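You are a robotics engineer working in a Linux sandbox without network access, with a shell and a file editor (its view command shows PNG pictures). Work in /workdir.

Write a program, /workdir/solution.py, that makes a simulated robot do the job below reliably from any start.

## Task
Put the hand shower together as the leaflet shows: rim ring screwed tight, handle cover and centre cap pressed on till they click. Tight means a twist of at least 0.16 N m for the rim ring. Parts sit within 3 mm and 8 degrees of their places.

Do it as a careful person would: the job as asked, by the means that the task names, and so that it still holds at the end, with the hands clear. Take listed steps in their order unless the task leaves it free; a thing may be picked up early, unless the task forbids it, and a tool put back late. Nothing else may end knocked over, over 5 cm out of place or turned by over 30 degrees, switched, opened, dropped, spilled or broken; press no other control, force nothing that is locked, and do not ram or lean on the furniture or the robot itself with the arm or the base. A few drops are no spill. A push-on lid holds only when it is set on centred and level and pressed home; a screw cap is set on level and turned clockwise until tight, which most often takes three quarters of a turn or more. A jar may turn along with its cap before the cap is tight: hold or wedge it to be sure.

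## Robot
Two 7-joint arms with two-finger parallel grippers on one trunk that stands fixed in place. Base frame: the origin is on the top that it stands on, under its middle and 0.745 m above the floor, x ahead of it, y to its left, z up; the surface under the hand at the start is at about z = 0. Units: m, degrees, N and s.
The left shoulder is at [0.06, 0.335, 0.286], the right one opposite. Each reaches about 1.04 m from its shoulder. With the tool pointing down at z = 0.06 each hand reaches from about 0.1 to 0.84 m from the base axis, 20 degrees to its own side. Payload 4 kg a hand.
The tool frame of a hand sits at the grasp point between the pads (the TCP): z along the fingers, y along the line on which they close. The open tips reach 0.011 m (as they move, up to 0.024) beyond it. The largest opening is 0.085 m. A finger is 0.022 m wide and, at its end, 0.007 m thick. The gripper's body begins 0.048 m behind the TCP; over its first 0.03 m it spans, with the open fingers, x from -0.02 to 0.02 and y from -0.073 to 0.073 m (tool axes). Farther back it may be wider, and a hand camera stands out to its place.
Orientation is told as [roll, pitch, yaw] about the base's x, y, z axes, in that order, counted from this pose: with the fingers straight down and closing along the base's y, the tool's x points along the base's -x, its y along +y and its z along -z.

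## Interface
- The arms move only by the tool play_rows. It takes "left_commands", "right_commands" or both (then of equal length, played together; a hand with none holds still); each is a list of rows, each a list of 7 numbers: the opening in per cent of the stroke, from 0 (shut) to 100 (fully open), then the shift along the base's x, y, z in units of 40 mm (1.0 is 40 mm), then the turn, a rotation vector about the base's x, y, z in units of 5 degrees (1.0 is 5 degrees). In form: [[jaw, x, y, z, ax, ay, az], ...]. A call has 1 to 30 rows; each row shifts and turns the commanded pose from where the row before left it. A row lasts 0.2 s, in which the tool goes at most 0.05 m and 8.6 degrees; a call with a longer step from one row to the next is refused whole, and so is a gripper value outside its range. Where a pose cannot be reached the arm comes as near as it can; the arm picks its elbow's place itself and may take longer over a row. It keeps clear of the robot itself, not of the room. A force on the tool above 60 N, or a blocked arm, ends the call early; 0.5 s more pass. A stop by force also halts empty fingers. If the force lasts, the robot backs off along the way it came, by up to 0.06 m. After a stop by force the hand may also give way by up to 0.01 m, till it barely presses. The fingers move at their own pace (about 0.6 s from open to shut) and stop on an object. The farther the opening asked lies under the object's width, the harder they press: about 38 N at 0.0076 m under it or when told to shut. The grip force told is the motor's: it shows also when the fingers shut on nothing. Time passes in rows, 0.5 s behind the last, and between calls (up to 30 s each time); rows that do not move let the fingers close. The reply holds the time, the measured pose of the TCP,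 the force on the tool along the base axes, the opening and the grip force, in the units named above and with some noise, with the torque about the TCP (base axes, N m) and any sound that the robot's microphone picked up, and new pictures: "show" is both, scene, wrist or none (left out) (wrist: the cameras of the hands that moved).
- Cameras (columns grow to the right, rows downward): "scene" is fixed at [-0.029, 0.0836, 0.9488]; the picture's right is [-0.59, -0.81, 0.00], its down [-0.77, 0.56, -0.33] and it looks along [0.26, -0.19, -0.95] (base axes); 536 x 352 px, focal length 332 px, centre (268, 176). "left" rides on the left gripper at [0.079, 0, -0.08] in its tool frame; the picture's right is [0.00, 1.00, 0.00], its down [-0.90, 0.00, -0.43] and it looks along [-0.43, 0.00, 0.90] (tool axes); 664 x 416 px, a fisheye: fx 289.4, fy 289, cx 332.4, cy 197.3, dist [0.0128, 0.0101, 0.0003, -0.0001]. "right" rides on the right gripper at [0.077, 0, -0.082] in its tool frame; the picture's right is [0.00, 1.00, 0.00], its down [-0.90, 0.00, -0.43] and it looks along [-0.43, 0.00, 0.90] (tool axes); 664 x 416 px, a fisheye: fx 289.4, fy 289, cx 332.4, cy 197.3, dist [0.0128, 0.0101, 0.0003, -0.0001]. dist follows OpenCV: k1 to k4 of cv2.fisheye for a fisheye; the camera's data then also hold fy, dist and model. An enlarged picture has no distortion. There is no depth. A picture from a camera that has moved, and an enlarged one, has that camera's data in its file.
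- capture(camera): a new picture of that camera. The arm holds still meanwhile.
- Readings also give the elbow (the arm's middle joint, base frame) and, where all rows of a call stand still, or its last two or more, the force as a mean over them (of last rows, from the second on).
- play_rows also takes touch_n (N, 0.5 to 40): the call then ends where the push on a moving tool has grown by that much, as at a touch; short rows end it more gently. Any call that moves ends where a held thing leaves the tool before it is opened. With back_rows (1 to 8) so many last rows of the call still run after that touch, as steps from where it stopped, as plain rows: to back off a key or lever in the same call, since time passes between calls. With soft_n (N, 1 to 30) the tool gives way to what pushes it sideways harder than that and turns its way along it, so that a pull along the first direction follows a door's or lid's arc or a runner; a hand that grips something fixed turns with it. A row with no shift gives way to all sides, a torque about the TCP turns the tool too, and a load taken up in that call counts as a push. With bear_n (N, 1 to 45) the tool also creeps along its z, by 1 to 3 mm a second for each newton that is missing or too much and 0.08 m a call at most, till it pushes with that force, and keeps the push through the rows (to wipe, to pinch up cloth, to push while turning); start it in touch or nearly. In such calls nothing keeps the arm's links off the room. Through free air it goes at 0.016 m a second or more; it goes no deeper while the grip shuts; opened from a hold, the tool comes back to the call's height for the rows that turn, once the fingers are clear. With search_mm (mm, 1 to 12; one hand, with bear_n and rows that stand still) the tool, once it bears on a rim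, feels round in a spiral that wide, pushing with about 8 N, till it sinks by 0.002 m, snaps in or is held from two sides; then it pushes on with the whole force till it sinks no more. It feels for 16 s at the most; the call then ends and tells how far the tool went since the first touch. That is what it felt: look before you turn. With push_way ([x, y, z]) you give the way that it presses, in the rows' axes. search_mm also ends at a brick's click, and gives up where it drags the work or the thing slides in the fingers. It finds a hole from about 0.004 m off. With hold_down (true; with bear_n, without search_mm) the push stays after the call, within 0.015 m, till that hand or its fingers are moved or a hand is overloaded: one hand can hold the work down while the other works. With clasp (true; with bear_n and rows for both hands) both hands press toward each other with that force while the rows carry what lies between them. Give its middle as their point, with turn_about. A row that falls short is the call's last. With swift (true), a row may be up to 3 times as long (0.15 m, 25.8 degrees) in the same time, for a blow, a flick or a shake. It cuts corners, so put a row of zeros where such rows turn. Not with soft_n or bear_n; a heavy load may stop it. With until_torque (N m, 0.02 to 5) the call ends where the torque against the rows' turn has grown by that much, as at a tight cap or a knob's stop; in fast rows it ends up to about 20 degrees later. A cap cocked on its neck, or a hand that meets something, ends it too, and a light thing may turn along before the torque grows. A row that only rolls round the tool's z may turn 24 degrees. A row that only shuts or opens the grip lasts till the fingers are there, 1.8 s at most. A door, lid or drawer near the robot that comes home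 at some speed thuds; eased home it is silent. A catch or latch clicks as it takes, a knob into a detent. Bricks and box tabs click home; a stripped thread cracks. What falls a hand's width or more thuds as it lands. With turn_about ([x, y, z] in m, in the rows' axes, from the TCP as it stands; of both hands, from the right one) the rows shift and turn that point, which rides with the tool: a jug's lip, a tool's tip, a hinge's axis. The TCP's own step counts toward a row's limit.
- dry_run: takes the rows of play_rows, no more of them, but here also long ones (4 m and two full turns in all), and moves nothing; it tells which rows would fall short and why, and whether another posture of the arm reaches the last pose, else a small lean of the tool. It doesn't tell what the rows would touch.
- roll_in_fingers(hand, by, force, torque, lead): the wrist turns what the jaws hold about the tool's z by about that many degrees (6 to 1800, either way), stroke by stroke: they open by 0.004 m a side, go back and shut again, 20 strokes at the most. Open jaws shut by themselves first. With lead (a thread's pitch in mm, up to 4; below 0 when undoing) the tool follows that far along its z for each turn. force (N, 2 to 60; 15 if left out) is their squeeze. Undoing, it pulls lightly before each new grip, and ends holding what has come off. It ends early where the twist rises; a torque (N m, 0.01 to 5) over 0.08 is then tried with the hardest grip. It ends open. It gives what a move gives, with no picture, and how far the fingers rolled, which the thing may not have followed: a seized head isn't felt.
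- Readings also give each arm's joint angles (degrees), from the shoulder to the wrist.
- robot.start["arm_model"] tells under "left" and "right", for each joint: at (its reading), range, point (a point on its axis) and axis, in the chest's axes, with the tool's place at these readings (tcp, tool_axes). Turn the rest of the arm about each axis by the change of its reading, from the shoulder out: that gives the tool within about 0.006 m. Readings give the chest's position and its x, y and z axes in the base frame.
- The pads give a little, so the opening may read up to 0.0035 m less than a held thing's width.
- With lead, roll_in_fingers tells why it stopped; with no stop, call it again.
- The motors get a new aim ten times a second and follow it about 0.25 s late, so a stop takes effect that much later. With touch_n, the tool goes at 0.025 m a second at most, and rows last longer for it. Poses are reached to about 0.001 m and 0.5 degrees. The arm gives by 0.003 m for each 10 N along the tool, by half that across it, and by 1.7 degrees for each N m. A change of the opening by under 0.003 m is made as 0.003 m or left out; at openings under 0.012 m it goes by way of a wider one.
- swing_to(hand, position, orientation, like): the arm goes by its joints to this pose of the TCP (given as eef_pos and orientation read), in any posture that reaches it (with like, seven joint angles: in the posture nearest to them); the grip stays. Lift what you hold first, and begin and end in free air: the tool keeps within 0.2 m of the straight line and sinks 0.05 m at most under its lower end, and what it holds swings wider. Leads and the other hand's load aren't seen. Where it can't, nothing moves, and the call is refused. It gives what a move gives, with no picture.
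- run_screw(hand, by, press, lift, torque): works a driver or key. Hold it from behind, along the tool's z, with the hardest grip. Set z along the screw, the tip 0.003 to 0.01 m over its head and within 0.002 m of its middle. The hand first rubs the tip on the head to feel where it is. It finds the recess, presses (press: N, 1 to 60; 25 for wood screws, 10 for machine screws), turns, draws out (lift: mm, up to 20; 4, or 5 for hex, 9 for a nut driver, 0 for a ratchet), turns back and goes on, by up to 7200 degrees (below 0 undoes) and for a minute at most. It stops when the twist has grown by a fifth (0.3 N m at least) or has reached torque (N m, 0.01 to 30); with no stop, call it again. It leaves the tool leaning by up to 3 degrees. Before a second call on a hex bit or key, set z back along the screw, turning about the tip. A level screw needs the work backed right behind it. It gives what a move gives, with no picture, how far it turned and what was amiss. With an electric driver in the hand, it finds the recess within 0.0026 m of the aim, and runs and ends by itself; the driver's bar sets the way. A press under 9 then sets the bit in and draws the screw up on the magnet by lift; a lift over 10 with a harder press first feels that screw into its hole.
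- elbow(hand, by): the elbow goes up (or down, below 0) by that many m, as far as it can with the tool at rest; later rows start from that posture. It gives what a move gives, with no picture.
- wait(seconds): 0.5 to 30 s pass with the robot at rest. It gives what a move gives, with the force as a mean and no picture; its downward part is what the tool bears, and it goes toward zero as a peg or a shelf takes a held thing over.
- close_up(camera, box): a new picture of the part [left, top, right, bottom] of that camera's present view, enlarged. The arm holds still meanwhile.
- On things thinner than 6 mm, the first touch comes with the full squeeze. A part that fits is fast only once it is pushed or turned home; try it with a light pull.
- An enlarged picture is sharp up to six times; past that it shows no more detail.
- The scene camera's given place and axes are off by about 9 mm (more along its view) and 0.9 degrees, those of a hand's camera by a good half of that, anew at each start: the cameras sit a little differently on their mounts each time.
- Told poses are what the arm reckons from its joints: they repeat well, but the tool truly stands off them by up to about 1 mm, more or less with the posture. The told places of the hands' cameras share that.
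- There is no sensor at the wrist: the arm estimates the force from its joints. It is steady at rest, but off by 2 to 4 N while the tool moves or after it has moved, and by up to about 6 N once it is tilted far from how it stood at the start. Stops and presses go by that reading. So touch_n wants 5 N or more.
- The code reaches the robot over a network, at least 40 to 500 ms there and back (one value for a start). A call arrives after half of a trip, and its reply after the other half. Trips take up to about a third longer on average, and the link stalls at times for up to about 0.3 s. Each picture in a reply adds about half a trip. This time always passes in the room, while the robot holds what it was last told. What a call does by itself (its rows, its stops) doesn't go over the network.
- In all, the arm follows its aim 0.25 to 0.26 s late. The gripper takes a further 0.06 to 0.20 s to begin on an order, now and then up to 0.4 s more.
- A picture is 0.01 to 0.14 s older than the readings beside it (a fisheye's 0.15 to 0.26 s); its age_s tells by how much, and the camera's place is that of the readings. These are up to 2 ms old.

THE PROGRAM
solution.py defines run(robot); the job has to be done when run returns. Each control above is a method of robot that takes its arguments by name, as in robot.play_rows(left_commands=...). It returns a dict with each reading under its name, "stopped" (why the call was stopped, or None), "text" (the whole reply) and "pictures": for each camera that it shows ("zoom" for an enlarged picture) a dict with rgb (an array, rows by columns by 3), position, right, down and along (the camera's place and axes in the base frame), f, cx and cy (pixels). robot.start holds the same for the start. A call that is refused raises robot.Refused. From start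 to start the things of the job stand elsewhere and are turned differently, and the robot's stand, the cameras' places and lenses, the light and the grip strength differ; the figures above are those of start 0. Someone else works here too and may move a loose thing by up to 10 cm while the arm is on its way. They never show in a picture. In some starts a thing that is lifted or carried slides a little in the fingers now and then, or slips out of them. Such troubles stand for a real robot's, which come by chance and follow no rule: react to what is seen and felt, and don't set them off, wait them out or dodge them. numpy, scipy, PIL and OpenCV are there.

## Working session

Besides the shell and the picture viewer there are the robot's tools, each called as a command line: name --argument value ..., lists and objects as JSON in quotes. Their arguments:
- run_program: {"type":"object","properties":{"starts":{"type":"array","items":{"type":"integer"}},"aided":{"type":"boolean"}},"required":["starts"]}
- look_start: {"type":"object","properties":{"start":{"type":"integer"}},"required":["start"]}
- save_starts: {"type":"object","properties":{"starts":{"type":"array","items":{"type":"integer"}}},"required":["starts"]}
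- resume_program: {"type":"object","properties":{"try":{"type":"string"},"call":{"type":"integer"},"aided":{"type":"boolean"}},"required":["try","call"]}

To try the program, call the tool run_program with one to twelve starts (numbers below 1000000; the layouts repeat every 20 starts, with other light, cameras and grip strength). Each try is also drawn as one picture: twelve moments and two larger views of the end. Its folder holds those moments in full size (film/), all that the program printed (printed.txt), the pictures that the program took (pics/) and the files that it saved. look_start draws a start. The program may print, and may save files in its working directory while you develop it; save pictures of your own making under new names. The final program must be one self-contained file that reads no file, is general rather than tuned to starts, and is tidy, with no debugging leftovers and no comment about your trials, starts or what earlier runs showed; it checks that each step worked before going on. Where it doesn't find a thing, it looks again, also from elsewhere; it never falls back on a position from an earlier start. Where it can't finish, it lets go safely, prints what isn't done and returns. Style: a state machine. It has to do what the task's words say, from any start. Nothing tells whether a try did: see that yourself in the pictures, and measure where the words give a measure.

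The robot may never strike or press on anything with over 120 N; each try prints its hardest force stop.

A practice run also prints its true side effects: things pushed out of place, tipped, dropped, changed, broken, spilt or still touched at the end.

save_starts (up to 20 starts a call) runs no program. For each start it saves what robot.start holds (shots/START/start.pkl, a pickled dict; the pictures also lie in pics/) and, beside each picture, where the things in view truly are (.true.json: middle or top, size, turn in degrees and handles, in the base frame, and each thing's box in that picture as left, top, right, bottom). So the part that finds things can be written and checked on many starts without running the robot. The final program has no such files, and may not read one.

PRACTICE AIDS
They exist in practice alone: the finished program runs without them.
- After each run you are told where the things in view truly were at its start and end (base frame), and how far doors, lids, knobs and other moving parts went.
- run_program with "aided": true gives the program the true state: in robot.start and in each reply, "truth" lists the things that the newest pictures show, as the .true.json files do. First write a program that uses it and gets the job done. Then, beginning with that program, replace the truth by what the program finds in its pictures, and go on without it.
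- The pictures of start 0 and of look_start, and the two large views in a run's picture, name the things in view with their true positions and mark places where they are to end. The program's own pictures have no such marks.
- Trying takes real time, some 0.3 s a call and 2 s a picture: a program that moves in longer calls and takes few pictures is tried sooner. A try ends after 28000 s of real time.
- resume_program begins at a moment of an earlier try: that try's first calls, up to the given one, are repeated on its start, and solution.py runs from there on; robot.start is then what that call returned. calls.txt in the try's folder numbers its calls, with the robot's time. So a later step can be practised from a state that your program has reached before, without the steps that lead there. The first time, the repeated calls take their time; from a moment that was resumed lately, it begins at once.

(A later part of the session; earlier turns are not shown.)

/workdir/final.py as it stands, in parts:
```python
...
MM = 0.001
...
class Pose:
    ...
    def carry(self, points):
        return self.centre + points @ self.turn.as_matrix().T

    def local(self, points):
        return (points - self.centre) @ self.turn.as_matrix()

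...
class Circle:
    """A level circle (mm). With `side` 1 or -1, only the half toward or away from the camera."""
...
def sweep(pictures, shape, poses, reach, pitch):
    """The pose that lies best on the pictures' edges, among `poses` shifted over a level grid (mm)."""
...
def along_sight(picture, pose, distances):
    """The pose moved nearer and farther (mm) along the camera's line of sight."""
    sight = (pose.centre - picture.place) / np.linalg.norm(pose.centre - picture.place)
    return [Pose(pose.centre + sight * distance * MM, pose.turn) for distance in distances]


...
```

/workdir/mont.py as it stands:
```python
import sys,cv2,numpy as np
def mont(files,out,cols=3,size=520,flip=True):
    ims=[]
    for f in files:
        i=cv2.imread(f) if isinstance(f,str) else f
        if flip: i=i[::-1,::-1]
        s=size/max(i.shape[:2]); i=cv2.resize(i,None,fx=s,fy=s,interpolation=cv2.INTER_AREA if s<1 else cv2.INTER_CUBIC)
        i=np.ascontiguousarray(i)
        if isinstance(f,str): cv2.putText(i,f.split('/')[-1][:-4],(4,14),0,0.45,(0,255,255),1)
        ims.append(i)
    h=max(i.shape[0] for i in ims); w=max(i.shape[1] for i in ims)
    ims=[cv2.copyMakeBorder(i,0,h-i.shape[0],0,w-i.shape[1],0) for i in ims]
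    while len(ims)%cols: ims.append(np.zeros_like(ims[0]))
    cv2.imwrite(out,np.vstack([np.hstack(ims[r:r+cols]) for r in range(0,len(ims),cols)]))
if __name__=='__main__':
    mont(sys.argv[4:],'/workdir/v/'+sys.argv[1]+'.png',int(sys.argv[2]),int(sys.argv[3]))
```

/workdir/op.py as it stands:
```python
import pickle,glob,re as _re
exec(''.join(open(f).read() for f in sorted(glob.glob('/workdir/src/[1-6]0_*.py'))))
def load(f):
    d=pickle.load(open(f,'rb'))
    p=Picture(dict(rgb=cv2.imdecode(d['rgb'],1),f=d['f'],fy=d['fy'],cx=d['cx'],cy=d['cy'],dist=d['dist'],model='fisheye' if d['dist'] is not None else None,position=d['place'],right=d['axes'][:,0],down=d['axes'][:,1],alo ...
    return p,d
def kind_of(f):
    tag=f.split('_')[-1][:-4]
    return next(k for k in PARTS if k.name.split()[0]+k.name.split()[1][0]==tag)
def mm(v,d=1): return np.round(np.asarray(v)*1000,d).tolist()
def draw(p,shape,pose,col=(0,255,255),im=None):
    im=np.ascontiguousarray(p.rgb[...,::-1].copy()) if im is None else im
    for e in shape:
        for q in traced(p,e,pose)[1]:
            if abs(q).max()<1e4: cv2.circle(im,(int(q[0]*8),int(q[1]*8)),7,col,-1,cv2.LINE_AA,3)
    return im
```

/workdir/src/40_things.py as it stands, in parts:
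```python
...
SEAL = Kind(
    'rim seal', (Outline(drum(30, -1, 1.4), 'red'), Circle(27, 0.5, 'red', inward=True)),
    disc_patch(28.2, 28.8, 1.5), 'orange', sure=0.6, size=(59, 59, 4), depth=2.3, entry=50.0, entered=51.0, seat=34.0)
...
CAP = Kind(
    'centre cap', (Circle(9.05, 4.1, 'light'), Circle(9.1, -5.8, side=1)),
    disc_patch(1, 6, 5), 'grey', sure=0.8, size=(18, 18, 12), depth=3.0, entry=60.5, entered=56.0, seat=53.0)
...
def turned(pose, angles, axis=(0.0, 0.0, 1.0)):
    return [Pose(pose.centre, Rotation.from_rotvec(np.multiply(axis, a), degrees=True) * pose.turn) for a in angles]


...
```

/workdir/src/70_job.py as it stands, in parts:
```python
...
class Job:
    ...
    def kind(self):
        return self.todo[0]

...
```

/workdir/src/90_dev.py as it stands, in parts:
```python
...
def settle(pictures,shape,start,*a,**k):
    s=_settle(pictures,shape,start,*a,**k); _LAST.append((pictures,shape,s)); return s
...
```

run_program --starts '[21,24]' --aided true

```text
start 21: the program ran to its end; ended at 353 s after 209 calls; force stops 0; side effects: none; picture: runs/031_start21/film.png
truly, at the start (base frame, m): bead cartridge middle [0.524, -0.223, 0.02], turned -129.0 degrees; swirl wheel middle [0.21, 0.067, 0.016], turned 165.0 degrees; spreader plate middle [0.289, -0.238, 0.016], turned 139.0 degrees; nozzle plate middle [0.323, 0.013, 0.018], turned -60.0 degrees; rim seal middle [0.177, -0.014, 0.022], turned -45.0 degrees; handle cover middle [0.552, -0.299, 0.019], turned -141.0 degrees; rim ring middle [0.374, -0.303, 0.019], turned 79.0 degrees; centre cap middle [0.491, -0.166, 0.018], turned 2.0 degrees; hand shower leaflet middle [0.53, 0.044, 0.133], turned -47.0 degrees; shower body middle [0.376, -0.178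, 0.033], turned -45.0 degrees; hand shower board middle [0.368, -0.142, 0.015], turned -45.0 degrees
truly, at the end (base frame, m): bead cartridge middle [0.524, -0.223, 0.021], turned -129.0 degrees; swirl wheel middle [0.21, 0.067, 0.016], turned 165.0 degrees; spreader plate middle [0.289, -0.238, 0.016], turned 139.0 degrees; nozzle plate middle [0.323, 0.013, 0.018], turned -60.0 degrees; rim seal middle [0.178, -0.014, 0.022], turned -175.0 degrees; handle cover middle [0.552, -0.299, 0.019], turned -141.0 degrees; rim ring middle [0.374, -0.304, 0.019], turned 79.0 degrees; centre cap middle [0.491, -0.166, 0.018], turned 3.0 degrees; hand shower board middle [0.368, -0.142, 0.015], turned -45.0 degrees; shower body middle [0.376, -0.179, 0.033], turned -45.0 degrees; hand shower leaflet middle [0.53, 0.044, 0.133], turned -47.0 degrees
ps=52.5 gap=4.4 ff=36.2 F=[0.6, 0.9, -0.2] | [7.0, 2.0, 56.0] tilt 5 
  aside: p=[-26.8, -9.3, 75.3] tips=50.5 gap=16.0 ff=0.0 F=[0.1, 1.2, 0.5] | [-1.0, -1.0, 14.0] tilt 0 
== 15 90 0
  lean 15 down touch=True dz=-0.4: p=[32.7, 10.6, 44.1] tips=19.2 gap=10.8 ff=0.3 F=[-0.4, 1.2, 2.9] | [1.0, 0.0, 22.0] tilt 0 STOP
  shut: p=[32.1, 10.1, 44.9] tips=20.1 gap=4.0 ff=36.3 F=[-1.6, 0.8, 4.1] | [1.0, 0.0, 22.0] tilt 0 
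  lifted: p=[32.6, 10.7, 72.0] tips=47.3 gap=0.0 ff=32.1 F=[-0.6, 1.6, 0.6] | [0.0, -1.0, 22.0] tilt 2 LEFT
  upright: p=[32.6, 10.9, 89.7] tips=65.0 gap=0.0 ff=32.7 F=[0.0, 1.6, -0.4] | [0.0, -1.0, 22.0] tilt 2 
RESULT False
== 25 -90 0.001
  lean 25 down touch=True dz=-1.6: p=[-36.7, -12.6, 41.6] tips=16.7 gap=10.8 ff=0.3 F=[1.4, 1.0, 1.3] | [0.0, -1.0, 22.0] tilt 2 STOP
  shut: p=[-35.0, -12.6, 42.8] tips=18.0 gap=4.8 ff=38.1 F=[2.6, -0.2, 3.7] | [0.0, 0.0, 24.0] tilt 2 
  lifted: p=[-36.0, -12.6, 71.7] tips=46.9 gap=4.8 ff=37.9 F=[2.1, 0.8, -0.9] | [-1.0, -1.0, 52.0] tilt 2 
  upright: p=[-35.6, -13.0, 89.8] tips=65.0 gap=4.8 ff=38.2 F=[-0.1, -0.1, -0.2] | [-12.0, -5.0, 57.0] tilt 22 
RESULT True
  high pinch True: p=[-25.0, -0.3, 76.9] tips=52.1 gap=4.4 ff=36.8 F=[-0.8, 1.3, 0.2] | [3.0, 0.0, 52.0] tilt 4 
  aside: p=[-27.3, -1.2, 74.7] tips=49.9 gap=16.0 ff=0.0 F=[-0.3, 1.3, 0.1] | [-28.0, 11.0, 14.0] tilt 0 
== 35 90 -0.001
  lean 35 down touch=False dz=-2.8: p=[36.9, 12.4, 38.3] tips=13.4 gap=11.2 ff=0.9 F=[-1.0, 1.7, 5.4] | [-1.0, 0.0, 22.0] tilt 0 
  shut: p=[37.4, 12.2, 39.7] tips=14.8 gap=5.2 ff=20.6 F=[0.0, 3.1, 11.5] | [-1.0, 0.0, 22.0] tilt 0 
  lifted: p=[36.7, 12.3, 66.2] tips=41.3 gap=5.2 ff=20.2 F=[-0.9, 1.1, 1.7] | [-1.0, 0.0, 48.0] tilt 0 
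  upright: p=[36.8, 12.2, 90.2] tips=65.3 gap=5.2 ff=20.2 F=[0.7, 0.5, 1.1] | [16.0, 5.0, 52.0] tilt 35 
RESULT True
  high pinch True: p=[17.2, 8.1, 77.0] tips=52.2 gap=4.4 ff=37.2 F=[-1.0, 0.1, -0.9] | [-8.0, -3.0, 56.0] tilt 5 
  aside: p=[25.1, 11.4, 74.9] tips=50.1 gap=16.0 ff=0.0 F=[0.3, 0.4, 0.4] | [0.0, 0.0, 14.0] tilt 0 
== 25 60 0
  lean 25 down touch=True dz=-1.7: p=[37.5, -8.7, 41.5] tips=16.6 gap=10.8 ff=0.0 F=[-0.2, 1.9, 1.9] | [1.0, -1.0, 22.0] tilt 0 STOP
  shut: p=[36.2, -8.8, 43.1] tips=18.3 gap=4.4 ff=38.1 F=[-2.4, 1.8, 5.6] | [3.0, -2.0, 35.0] tilt 23 
  lifted: p=[37.0, -8.5, 71.7] tips=46.9 gap=4.4 ff=37.6 F=[0.0, 1.7, 1.0] | [4.0, -1.0, 64.0] tilt 23 
  upright: p=[36.8, -8.4, 89.7] tips=64.9 gap=4.4 ff=37.1 F=[-0.3, 1.7, 0.2] | [10.0, -3.0, 69.0] tilt 1 
RESULT True

start 24: the program ran to its end; ended at 362 s after 257 calls; force stops 0; side effects: none; picture: runs/031_start24/film.png
truly, at the start (base frame, m): bead cartridge middle [0.433, -0.344, 0.021], turned -52.0 degrees; swirl wheel middle [0.253, 0.153, 0.014], turned -97.0 degrees; spreader plate middle [0.27, -0.091, 0.016], turned 27.0 degrees; nozzle plate middle [0.299, 0.009, 0.018], turned -67.0 degrees; rim seal middle [0.177, -0.014, 0.022], turned -45.0 degrees; handle cover middle [0.57, -0.272, 0.019], turned 126.0 degrees; rim ring middle [0.33, -0.254, 0.019], turned 75.0 degrees; centre cap middle [0.395, -0.107, 0.018], turned 7.0 degrees; hand shower leaflet middle [0.55, 0.041, 0.133], turned -45.0 degrees; shower body middle [0.376, -0.178, 0.033], turned -45.0 degrees; hand shower board middle [0.368, -0.141, 0.015], turned -45.0 degrees; blue pyjama top middle [0.794, -0.28, 0.039], its own corners (two of the hem, then the upper outer ends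) [[0.778, -0.468, 0.002], [0.981, -0.263, 0.002], [0.859, -0.246, 0.047], [0.758, -0.34, 0.047]], the middle of its top edge [0.866, -0.35, 0.047], 43% lying open
truly, at the end (base frame, m): bead cartridge middle [0.432, -0.346, 0.021], turned -52.0 degrees; swirl wheel middle [0.274, 0.205, 0.004], turned -98.0 degrees; spreader plate middle [0.27, -0.091, 0.016], turned 27.0 degrees; nozzle plate middle [0.299, 0.009, 0.018], turned -67.0 degrees; rim seal middle [0.176, -0.014, 0.022], turned -79.0 degrees; handle cover middle [0.57, -0.272, 0.019], turned 126.0 degrees; rim ring middle [0.33, -0.254, 0.019], turned 75.0 degrees; centre cap middle [0.394, -0.108, 0.018], turned 7.0 degrees; hand shower board middle [0.368, -0.142, 0.015], turned -45.0 degrees; shower body middle [0.376, -0.179, 0.033], turned -45.0 degrees; hand shower leaflet middle [0.55, 0.041, 0.133], turned -45.0 degrees
29.3 F=[0.2, -1.0, -0.9] | [12.0, 26.0, 52.0] tilt 11 
  aside: p=[-11.4, -24.3, 75.6] tips=50.8 gap=16.0 ff=0.1 F=[-0.5, -0.3, -1.4] | [-0.0, 0.0, 14.0] tilt 0 
== 15 90 0
  lean 15 down touch=True dz=-0.5: p=[31.6, 10.7, 44.0] tips=19.1 gap=10.8 ff=0.1 F=[1.0, 0.6, 0.5] | [0.0, 0.0, 22.0] tilt 0 STOP
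  shut: p=[31.6, 10.3, 45.0] tips=20.2 gap=4.1 ff=28.6 F=[0.4, 0.1, 1.9] | [-1.0, 0.0, 22.0] tilt 0 
  lifted: p=[31.4, 11.1, 73.9] tips=49.1 gap=3.6 ff=28.4 F=[0.3, -0.6, -0.6] | [-1.0, 0.0, 48.0] tilt 6 
  upright: p=[31.1, 11.0, 89.8] tips=65.1 gap=0.0 ff=26.4 F=[-0.3, 0.5, -1.5] | [-22.0, 35.0, 20.0] tilt 12 LEFT
RESULT False
  high pinch True: p=[-7.8, 12.8, 77.2] tips=52.4 gap=4.3 ff=29.7 F=[0.0, -0.5, -2.1] | [-23.0, 35.0, 51.0] tilt 9 
  aside: p=[15.2, -21.5, 75.4] tips=50.6 gap=16.0 ff=0.1 F=[0.5, -0.6, -1.3] | [1.0, 0.0, 14.0] tilt 0 
== 25 -90 0.001
  lean 25 down touch=True dz=-1.8: p=[-36.6, -12.1, 41.4] tips=16.5 gap=10.8 ff=0.3 F=[-1.3, 0.0, 0.5] | [0.0, 0.0, 22.0] tilt 0 STOP
  shut: p=[-34.9, -12.1, 43.0] tips=18.2 gap=4.8 ff=29.7 F=[-0.4, 0.1, 1.9] | [0.0, 0.0, 23.0] tilt 2 
  lifted: p=[-35.7, -11.8, 71.6] tips=46.8 gap=4.8 ff=29.8 F=[0.2, -0.3, -3.3] | [-1.0, 0.0, 52.0] tilt 2 
  upright: p=[-36.2, -12.3, 89.7] tips=64.9 gap=4.8 ff=29.7 F=[-0.4, -0.3, -0.6] | [-12.0, -4.0, 57.0] tilt 23 
RESULT True
== 35 90 -0.001
  lean 35 down touch=True dz=-2.8: p=[37.6, 11.3, 38.3] tips=13.4 gap=11.2 ff=0.1 F=[0.4, -0.8, 2.2] | [0.0, -1.0, 22.0] tilt 0 STOP
  shut: p=[37.9, 11.0, 40.2] tips=15.3 gap=5.2 ff=30.5 F=[2.2, 0.7, 5.7] | [0.0, -2.0, 23.0] tilt 2 
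  lifted: p=[37.3, 11.2, 68.1] tips=43.2 gap=5.2 ff=30.1 F=[2.3, 0.0, -1.7] | [-1.0, -2.0, 51.0] tilt 2 
  upright: p=[37.8, 10.6, 90.3] tips=65.4 gap=5.2 ff=30.1 F=[-0.2, 0.4, -1.4] | [16.0, 3.0, 53.0] tilt 35 
RESULT True
  high pinch True: p=[19.1, 7.5, 77.1] tips=52.3 gap=4.3 ff=28.7 F=[0.6, -0.6, -2.1] | [-7.0, -3.0, 57.0] tilt 4 
  aside: p=[25.6, 11.6, 74.9] tips=50.1 gap=16.0 ff=0.0 F=[0.7, -0.4, -1.7] | [-0.0, 1.0, 14.0] tilt 0 
== 25 60 0
  lean 25 down touch=True dz=-1.8: p=[37.6, -7.4, 41.4] tips=16.5 gap=10.8 ff=0.1 F=[0.8, 0.5, 1.2] | [1.0, 0.0, 22.0] tilt 1 STOP
  shut: p=[38.6, -7.8, 42.1] tips=17.3 gap=4.3 ff=29.6 F=[2.6, 0.0, 1.9] | [2.0, -1.0, 25.0] tilt 6 
  lifted: p=[37.2, -7.2, 71.1] tips=46.3 gap=4.3 ff=30.4 F=[1.1, 0.0, -2.0] | [1.0, -1.0, 54.0] tilt 6 
  upright: p=[36.8, -6.7, 90.3] tips=65.5 gap=4.3 ff=30.2 F=[-0.1, -0.6, -1.0] | [11.0, -3.0, 59.0] tilt 19 
RESULT True
```

```bash
cd /workdir && for s in 21 24; do sed -n 1,16p runs/031_start$s/printed.txt | cut -c1-150; grep -c "RESULT True" runs/031_start$s/printed.txt; done; ls runs/031_start21/pics
```

```text
== 25 90 0
  lean 25 down touch=True dz=-1.7: p=[34.8, 12.1, 41.5] tips=16.6 gap=10.8 ff=0.1 F=[-1.1, 1.9, 1.9] | [0.0, 0.0, 22.0] tilt 0 STOP
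  shut: p=[35.0, 11.6, 43.1] tips=18.3 gap=4.4 ff=37.1 F=[-0.7, 0.1, 4.9] | [2.0, 1.0, 33.0] tilt 21 
  lifted: p=[34.9, 12.2, 72.0] tips=47.2 gap=4.4 ff=37.9 F=[-0.9, 0.3, 0.8] | [2.0, 1.0, 62.0] tilt 21 
  upright: p=[34.6, 12.5, 89.9] tips=65.1 gap=4.4 ff=37.7 F=[1.2, -0.7, 0.3] | [9.0, 4.0, 66.0] tilt 4 
RESULT True
== 35 -90 0
  lean 35 down touch=False dz=-3.0: p=[-38.6, -12.2, 38.1] tips=13.2 gap=11.2 ff=1.0 F=[1.4, -0.4, 3.3] | [0.0, 1.0, 22.0] tilt 0 
  shut: p=[-38.5, -12.4, 39.9] tips=15.0 gap=5.2 ff=38.2 F=[1.1, 0.7, 10.7] | [-1.0, 0.0, 23.0] tilt 0 
  lifted: p=[-38.8, -12.3, 66.9] tips=42.0 gap=5.2 ff=38.4 F=[1.2, -0.9, -2.0] | [-1.0, 0.0, 49.0] tilt 1 
  upright: p=[-38.3, -12.5, 90.6] tips=65.7 gap=5.2 ff=38.1 F=[-0.4, 1.6, 0.3] | [-17.0, -5.0, 53.0] tilt 35 
RESULT True
  high pinch True: p=[-19.1, -6.8, 77.3] tips=52.5 gap=4.4 ff=36.2 F=[0.6, 0.9, -0.2] | [7.0, 2.0, 56.0] tilt 5 
  aside: p=[-26.8, -9.3, 75.3] tips=50.5 gap=16.0 ff=0.0 F=[0.1, 1.2, 0.5] | [-1.0, -1.0, 14.0] tilt 0 
== 15 90 0
  lean 15 down touch=True dz=-0.4: p=[32.7, 10.6, 44.1] tips=19.2 gap=10.8 ff=0.3 F=[-0.4, 1.2, 2.9] | [1.0, 0.0, 22.0] tilt 0 STOP
5
== 25 90 0
  lean 25 down touch=True dz=-1.8: p=[35.1, 12.1, 41.4] tips=16.5 gap=10.8 ff=0.0 F=[1.4, 0.4, 1.7] | [0.0, 0.0, 22.0] tilt 0 STOP
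  shut: p=[35.6, 11.7, 42.9] tips=18.1 gap=4.8 ff=29.6 F=[1.1, -0.3, 3.0] | [1.0, 0.0, 28.0] tilt 12 
  lifted: p=[35.0, 11.6, 71.4] tips=46.6 gap=4.8 ff=29.9 F=[1.2, -0.5, -0.5] | [1.0, 0.0, 57.0] tilt 12 
  upright: p=[34.4, 12.2, 89.7] tips=64.9 gap=4.8 ff=29.9 F=[0.5, 0.1, 0.3] | [9.0, 3.0, 62.0] tilt 12 
RESULT True
== 35 -90 0
  lean 35 down touch=True dz=-2.8: p=[-40.0, -12.9, 38.3] tips=13.4 gap=11.2 ff=0.4 F=[-0.2, -0.5, 0.3] | [-1.0, 0.0, 22.0] tilt 0 STOP
  shut: p=[-38.7, -12.6, 40.2] tips=15.3 gap=5.2 ff=30.6 F=[1.7, -0.2, 3.2] | [-1.0, 0.0, 22.0] tilt 0 
  lifted: p=[-39.4, -13.6, 68.6] tips=43.7 gap=5.2 ff=30.6 F=[-0.1, -0.9, -2.7] | [-2.0, -1.0, 50.0] tilt 1 
  upright: p=[-39.2, -12.7, 90.0] tips=65.1 gap=5.2 ff=30.9 F=[0.4, -0.2, -1.2] | [-18.0, -6.0, 52.0] tilt 36 
RESULT True
  high pinch True: p=[-18.7, -5.5, 76.5] tips=51.7 gap=4.3 ff=29.6 F=[-0.3, -0.5, -2.5] | [8.0, 2.0, 56.0] tilt 4 
  aside: p=[-27.4, -7.1, 74.9] tips=50.1 gap=16.0 ff=0.0 F=[1.0, -0.1, -1.6] | [-1.0, -1.0, 14.0] tilt 0 
  high pinch True: p=[18.6, 10.9, 76.9] tips=52.1 gap=4.3 ff=29.0 F=[0.6, -0.7, -1.1] | [-5.0, -4.0, 55.0] tilt 6 
  aside: p=[23.2, 14.6, 75.4] tips=50.6 gap=16.0 ff=0.1 F=[-1.0, -0.8, -1.2] | [-6.0, -4.0, 55.0] tilt 2 
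5
000_left.json
000_left.png
000_right.json
000_right.png
000_scene.json
000_scene.png
009_left.json
009_left.png
022_zoom.json
022_zoom.png
025_zoom.json
025_zoom.png
```

```bash
cd /workdir
cat > t13.py <<'E'
from op import *
import mont,sys
fs=['runs/030_start21/o037_feel_held_centrec.pkl']+sorted(glob.glob('runs/030_start24/o*feel_held_centrec.pkl'))[:14]
shapes={'a':(Circle(9.05,4.1),Circle(9.1,-5.8,side=1)),
'b':(Circle(9.05,4.1),Circle(9.1,1.3,side=1),Circle(9.1,-5.8,side=1)),}
ims=[]
for f in fs:
    p,d=load(f); tool=Pose(d['tool'][0],Rotation.from_quat(d['tool'][1]))
    guess=Pose(tool.carry(np.array([0,0,-21.7])*MM),tool.turn)
    t=d['truth']['centre cap']
    out=f'{f[5:22]} true {mm(tool.local(np.array(t["centre"])))}'
    for n,shape in shapes.items():
        slopes = turned(guess, (0, -8, 8, -16, 16), tool.turn.apply([0.0, 1.0, 0.0]))
        rough = sweep([p], shape, [q for s in slopes for q in along_sight(p, s, (0, -3, 3, 6, 9))], 8, 0.8)
        free = settle([p], shape, rough, (2, 2, 3, 0, 6, 0), frame=tool.turn)
        near = settle([p], shape, guess, (1,1,0,0,0,0), frame=tool.turn)
        out+=f' | {n} free {mm(tool.local(free.pose.centre))} t{free.pose.tilt:.1f} s{free.support:.2f} near {mm(tool.local(near.pose.centre))[:2]} s{near.support:.2f}'
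        if n=='a': ims.append(draw(p,shape,near.pose,(0,0,255),draw(p,shape,free.pose)))
    print(out)
mont.mont(ims[:6],'v/cap.png',3,500)
E
python3 t13.py
```

```text
030_start21/o037_ true [-0.5, 0.0, -21.9] | a free [-0.5, 0.4, -22.2] t0.5 s0.88 near [-0.1, 0.4] s0.92 | b free [1.3, 0.2, -24.8] t19.1 s0.59 near [-0.1, 0.4] s0.91
030_start24/o039_ true [1.6, 0.1, -20.5] | a free [-0.2, 0.2, -21.9] t0.5 s0.91 near [-0.2, 0.3] s0.90 | b free [4.2, 2.0, -28.4] t15.0 s0.22 near [-0.2, 0.3] s0.90
030_start24/o042_ true [1.2, 0.3, -21.2] | a free [1.3, 0.8, -19.4] t10.5 s0.73 near [-0.1, 0.4] s0.84 | b free [1.3, 0.8, -19.2] t11.9 s0.75 near [-0.1, 0.4] s0.79
030_start24/o045_ true [1.7, 0.4, -21.0] | a free [-0.2, 0.3, -22.0] t0.3 s0.90 near [-0.1, 0.3] s0.88 | b free [0.7, 0.3, -20.0] t11.3 s0.76 near [-0.0, 0.3] s0.86
030_start24/o048_ true [0.6, 0.2, -22.5] | a free [-0.7, 0.5, -23.3] t0.3 s0.84 near [0.3, 0.5] s0.80 | b free [-0.3, 0.6, -22.1] t11.0 s0.72 near [0.3, 0.5] s0.79
030_start24/o051_ true [1.4, 0.5, -21.8] | a free [-0.4, 0.3, -22.6] t0.2 s0.90 near [0.2, 0.3] s0.86 | b free [-0.3, 0.3, -21.9] t11.0 s0.70 near [0.2, 0.3] s0.86
030_start24/o054_ true [1.6, 0.7, -21.3] | a free [0.4, 0.1, -22.2] t0.0 s0.87 near [0.7, 0.1] s0.85 | b free [0.6, 0.1, -21.2] t10.8 s0.67 near [0.7, 0.1] s0.84
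030_start24/o057_ true [1.2, 0.6, -21.1] | a free [-1.1, 0.5, -22.6] t0.3 s0.83 near [-0.6, 0.5] s0.79 | b free [0.7, 0.8, -19.5] t11.7 s0.76 near [-0.6, 0.5] s0.79
030_start24/o060_ true [0.5, 0.4, -21.2] | a free [0.3, 0.5, -20.0] t10.8 s0.76 near [-0.7, 0.1] s0.86 | b free [0.3, 0.5, -20.0] t11.7 s0.77 near [-0.7, 0.2] s0.87
030_start24/o063_ true [1.9, 0.3, -21.0] | a free [0.5, 0.3, -22.0] t0.2 s0.85 near [0.7, 0.3] s0.85 | b free [0.9, 0.4, -20.7] t11.1 s0.71 near [0.7, 0.3] s0.87
030_start24/o066_ true [2.3, 0.4, -21.3] | a free [0.8, 0.3, -21.6] t9.9 s0.92 near [0.4, 0.2] s0.91 | b free [2.1, 0.6, -18.8] t11.5 s0.73 near [0.4, 0.2] s0.90
030_start24/o069_ true [0.3, 0.2, -20.9] | a free [-0.7, 0.5, -22.3] t0.3 s0.84 near [-0.4, 0.5] s0.86 | b free [1.2, 0.9, -19.1] t12.0 s0.74 near [-0.4, 0.5] s0.84
030_start24/o072_ true [2.1, 1.1, -20.7] | a free [0.4, 0.9, -22.0] t0.2 s0.87 near [0.6, 0.9] s0.87 | b free [0.9, 1.0, -20.7] t10.9 s0.69 near [0.6, 0.9] s0.86
030_start24/o075_ true [2.0, 0.3, -21.8] | a free [3.4, 0.4, -18.7] t20.8 s0.73 near [0.6, 0.4] s0.84 | b free [0.5, 0.5, -21.2] t11.1 s0.66 near [0.6, 0.4] s0.83
030_start24/o078_ true [0.4, 0.4, -22.3] | a free [1.0, 0.9, -19.5] t10.7 s0.75 near [-0.3, 0.4] s0.81 | b free [1.1, 0.9, -19.3] t11.7 s0.76 near [-0.3, 0.4] s0.81
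```

View /workdir/v/cap.png

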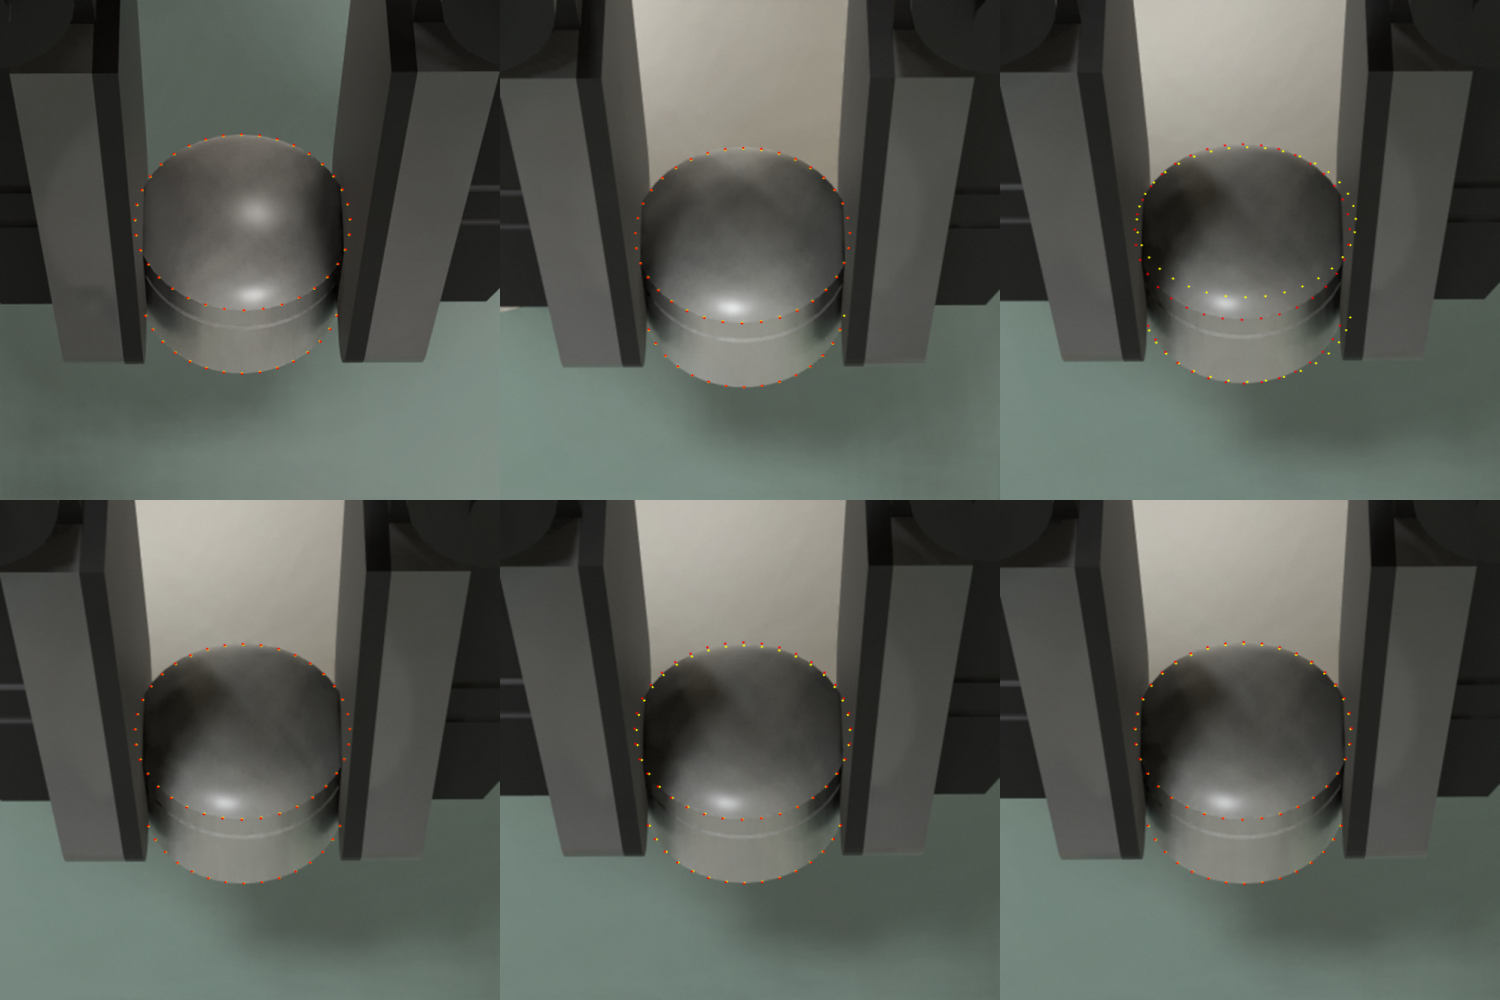

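```bash
cd /workdir && cat > t14.py <<'E'
from op import *
import mont,sys
from dataclasses import replace
fs=[f for f in sorted(glob.glob('runs/0[23]*/o*feel_held_*.pkl')) if not('centrec' in f and '030_start24' in f and int(f.split('/o')[1][:3])>60)]
for f in fs:
    p,d=load(f); kind=kind_of(f); tool=Pose(d['tool'][0],Rotation.from_quat(d['tool'][1]))
    shape=(Circle(9.05,4.1),Circle(9.1,-5.8,side=1)) if kind is CAP else kind.shape
    c=tool.local(d['centre']) if kind is not CAP else np.array([0,0,-21.7])*MM
    t=d['truth'][kind.name]
    out=f'{f[5:38]:33s} true {mm(tool.local(np.array(t["centre"])))}'
    for off in ([0,0,0],[2,0,3]):
        guess=Pose(tool.carry(c+np.array(off)*MM),tool.turn)
        rough = sweep([p], shape, along_sight(p, guess, (0, -2, 2, 4, 6, 8)), 6, 0.5)
        free = settle([p], shape, rough, (2, 2, 3, 3*(kind is SEAL), 4, 2*kind.long), frame=tool.turn)
        out+=f' | {mm(tool.local(free.pose.centre))} t{free.pose.tilt:.1f} s{free.support:.2f}'
    print(out,kind.sure)
E
python3 t14.py
```

```text
027_start21/o011_feel_held_beadc. true [19.8, 0.5, -21.8] | [20.6, 0.8, -22.3] t1.1 s0.71 | [20.6, 0.8, -22.3] t1.1 s0.71 0.45
027_start21/o015_feel_held_handle true [0.2, 0.1, -20.2] | [-0.0, 0.4, -21.3] t0.2 s0.92 | [-0.1, 0.4, -21.4] t0.3 s0.93 0.7
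027_start21/o019_feel_held_swirlw true [-0.1, 0.3, -20.8] | [-0.3, -0.0, -22.0] t1.4 s0.84 | [-0.3, -0.0, -22.0] t1.4 s0.84 0.6
027_start21/o023_feel_held_spread true [-0.9, -0.7, -20.8] | [-0.5, -0.5, -21.6] t0.5 s0.92 | [-0.5, -0.5, -21.6] t0.5 s0.92 0.7
027_start21/o027_feel_held_nozzle true [-0.7, -0.2, -19.3] | [-0.8, 0.5, -21.0] t1.8 s0.76 | [-0.9, 0.5, -20.2] t0.2 s0.93 0.7
027_start24/o013_feel_held_beadc. true [0.6, 0.3, -22.4] | [0.4, -0.3, -22.4] t0.4 s0.62 | [0.4, -0.3, -22.4] t0.4 s0.62 0.45
027_start24/o017_feel_held_handle true [13.7, 1.0, -20.8] | [13.6, -0.0, -20.6] t0.3 s0.91 | [13.6, -0.0, -20.6] t0.3 s0.91 0.7
027_start24/o023_feel_held_swirlw true [2.4, 0.3, -21.1] | [1.0, 0.2, -21.8] t1.0 s0.80 | [1.0, 0.2, -21.8] t1.0 s0.80 0.6
027_start24/o027_feel_held_spread true [1.9, 0.2, -20.5] | [1.0, 0.2, -21.8] t0.8 s0.70 | [1.0, 0.2, -21.9] t0.8 s0.70 0.7
027_start24/o031_feel_held_nozzle true [1.8, 0.5, -19.1] | [1.3, 0.5, -18.1] t0.1 s0.88 | [1.3, 0.5, -18.1] t0.1 s0.88 0.7
030_start21/o011_feel_held_beadc. true [20.9, 0.5, -21.9] | [20.7, 0.6, -22.1] t1.0 s0.69 | [20.7, 0.6, -22.1] t0.9 s0.70 0.45
030_start21/o014_feel_held_handle true [-0.7, 0.3, -20.0] | [-0.6, 0.5, -21.0] t0.3 s0.92 | [-0.6, 0.5, -21.0] t0.3 s0.91 0.7
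030_start21/o017_feel_held_swirlw true [0.4, -0.3, -22.5] | [0.2, -0.2, -23.2] t0.9 s0.87 | [0.2, -0.2, -23.2] t0.9 s0.87 0.6
030_start21/o020_feel_held_spread true [-1.1, -0.5, -20.9] | [-0.2, -0.1, -21.6] t0.4 s0.91 | [-0.2, -0.1, -21.6] t0.4 s0.91 0.7
030_start21/o023_feel_held_nozzle true [-1.2, 0.2, -18.7] | [-1.7, 0.4, -19.4] t0.2 s0.91 | [-1.6, 0.4, -20.1] t1.6 s0.75 0.7
030_start21/o029_feel_held_rims.p true [0.6, 27.6, -21.5] | [0.8, 27.6, -22.5] t0.6 s0.62 | [0.8, 27.6, -22.5] t0.6 s0.62 0.6
030_start21/o034_feel_held_rimr.p true [-0.9, -0.2, -15.4] | [0.4, -0.1, -15.4] t0.1 s0.86 | [0.4, -0.1, -15.4] t0.1 s0.86 0.65
030_start21/o037_feel_held_centre true [-0.5, 0.0, -21.9] | [-0.5, 0.4, -22.3] t0.5 s0.88 | [-0.5, 0.4, -22.2] t0.5 s0.90 0.8
030_start24/o011_feel_held_beadc. true [0.2, 1.3, -22.1] | [0.2, 0.0, -22.3] t0.3 s0.62 | [0.2, 0.0, -22.3] t0.3 s0.62 0.45
030_start24/o014_feel_held_handle true [13.8, 1.0, -20.7] | [13.2, -0.0, -20.7] t0.2 s0.91 | [13.2, -0.0, -20.7] t0.2 s0.91 0.7
030_start24/o019_feel_held_swirlw true [0.8, -0.6, -20.9] | [-0.4, 0.4, -21.4] t0.9 s0.80 | [-0.4, 0.4, -21.4] t0.9 s0.81 0.6
030_start24/o022_feel_held_spread true [0.9, -0.1, -20.7] | [-0.4, 0.4, -22.1] t0.6 s0.68 | [-0.4, 0.4, -22.1] t0.6 s0.68 0.7
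030_start24/o025_feel_held_nozzle true [0.6, -0.8, -18.6] | [0.7, 0.3, -18.4] t0.2 s0.86 | [0.7, 0.3, -18.4] t0.2 s0.86 0.7
030_start24/o032_feel_held_rims.p true [0.9, -27.5, -21.5] | [-0.2, -27.9, -22.0] t0.9 s0.66 | [-0.2, -27.9, -22.0] t0.9 s0.66 0.6
030_start24/o036_feel_held_rimr.p true [0.9, 0.8, -15.0] | [0.1, 0.2, -15.5] t0.1 s0.91 | [0.1, 0.2, -15.5] t0.1 s0.92 0.65
030_start24/o039_feel_held_centre true [1.6, 0.1, -20.5] | [-0.2, 0.2, -21.9] t0.5 s0.91 | [-0.2, 0.2, -21.9] t0.5 s0.91 0.8
030_start24/o042_feel_held_centre true [1.2, 0.3, -21.2] | [-0.5, 0.4, -22.3] t0.4 s0.83 | [-0.6, 0.4, -22.4] t0.3 s0.83 0.8
030_start24/o045_feel_held_centre true [1.7, 0.4, -21.0] | [-0.2, 0.3, -22.0] t0.3 s0.90 | [-0.3, 0.3, -22.0] t0.3 s0.90 0.8
030_start24/o048_feel_held_centre true [0.6, 0.2, -22.5] | [-0.8, 0.5, -23.4] t0.3 s0.82 | [-0.8, 0.5, -23.4] t0.2 s0.82 0.8
030_start24/o051_feel_held_centre true [1.4, 0.5, -21.8] | [-0.4, 0.3, -22.6] t0.2 s0.90 | [-0.4, 0.3, -22.6] t0.2 s0.90 0.8
030_start24/o054_feel_held_centre true [1.6, 0.7, -21.3] | [0.3, 0.1, -22.2] t0.0 s0.87 | [0.3, 0.1, -22.3] t0.0 s0.87 0.8
030_start24/o057_feel_held_centre true [1.2, 0.6, -21.1] | [-1.1, 0.5, -22.6] t0.3 s0.82 | [-1.2, 0.5, -22.6] t0.3 s0.81 0.8
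030_start24/o060_feel_held_centre true [0.5, 0.4, -21.2] | [-1.5, 0.2, -23.0] t0.4 s0.84 | [-1.5, 0.2, -22.9] t0.4 s0.84 0.8
```

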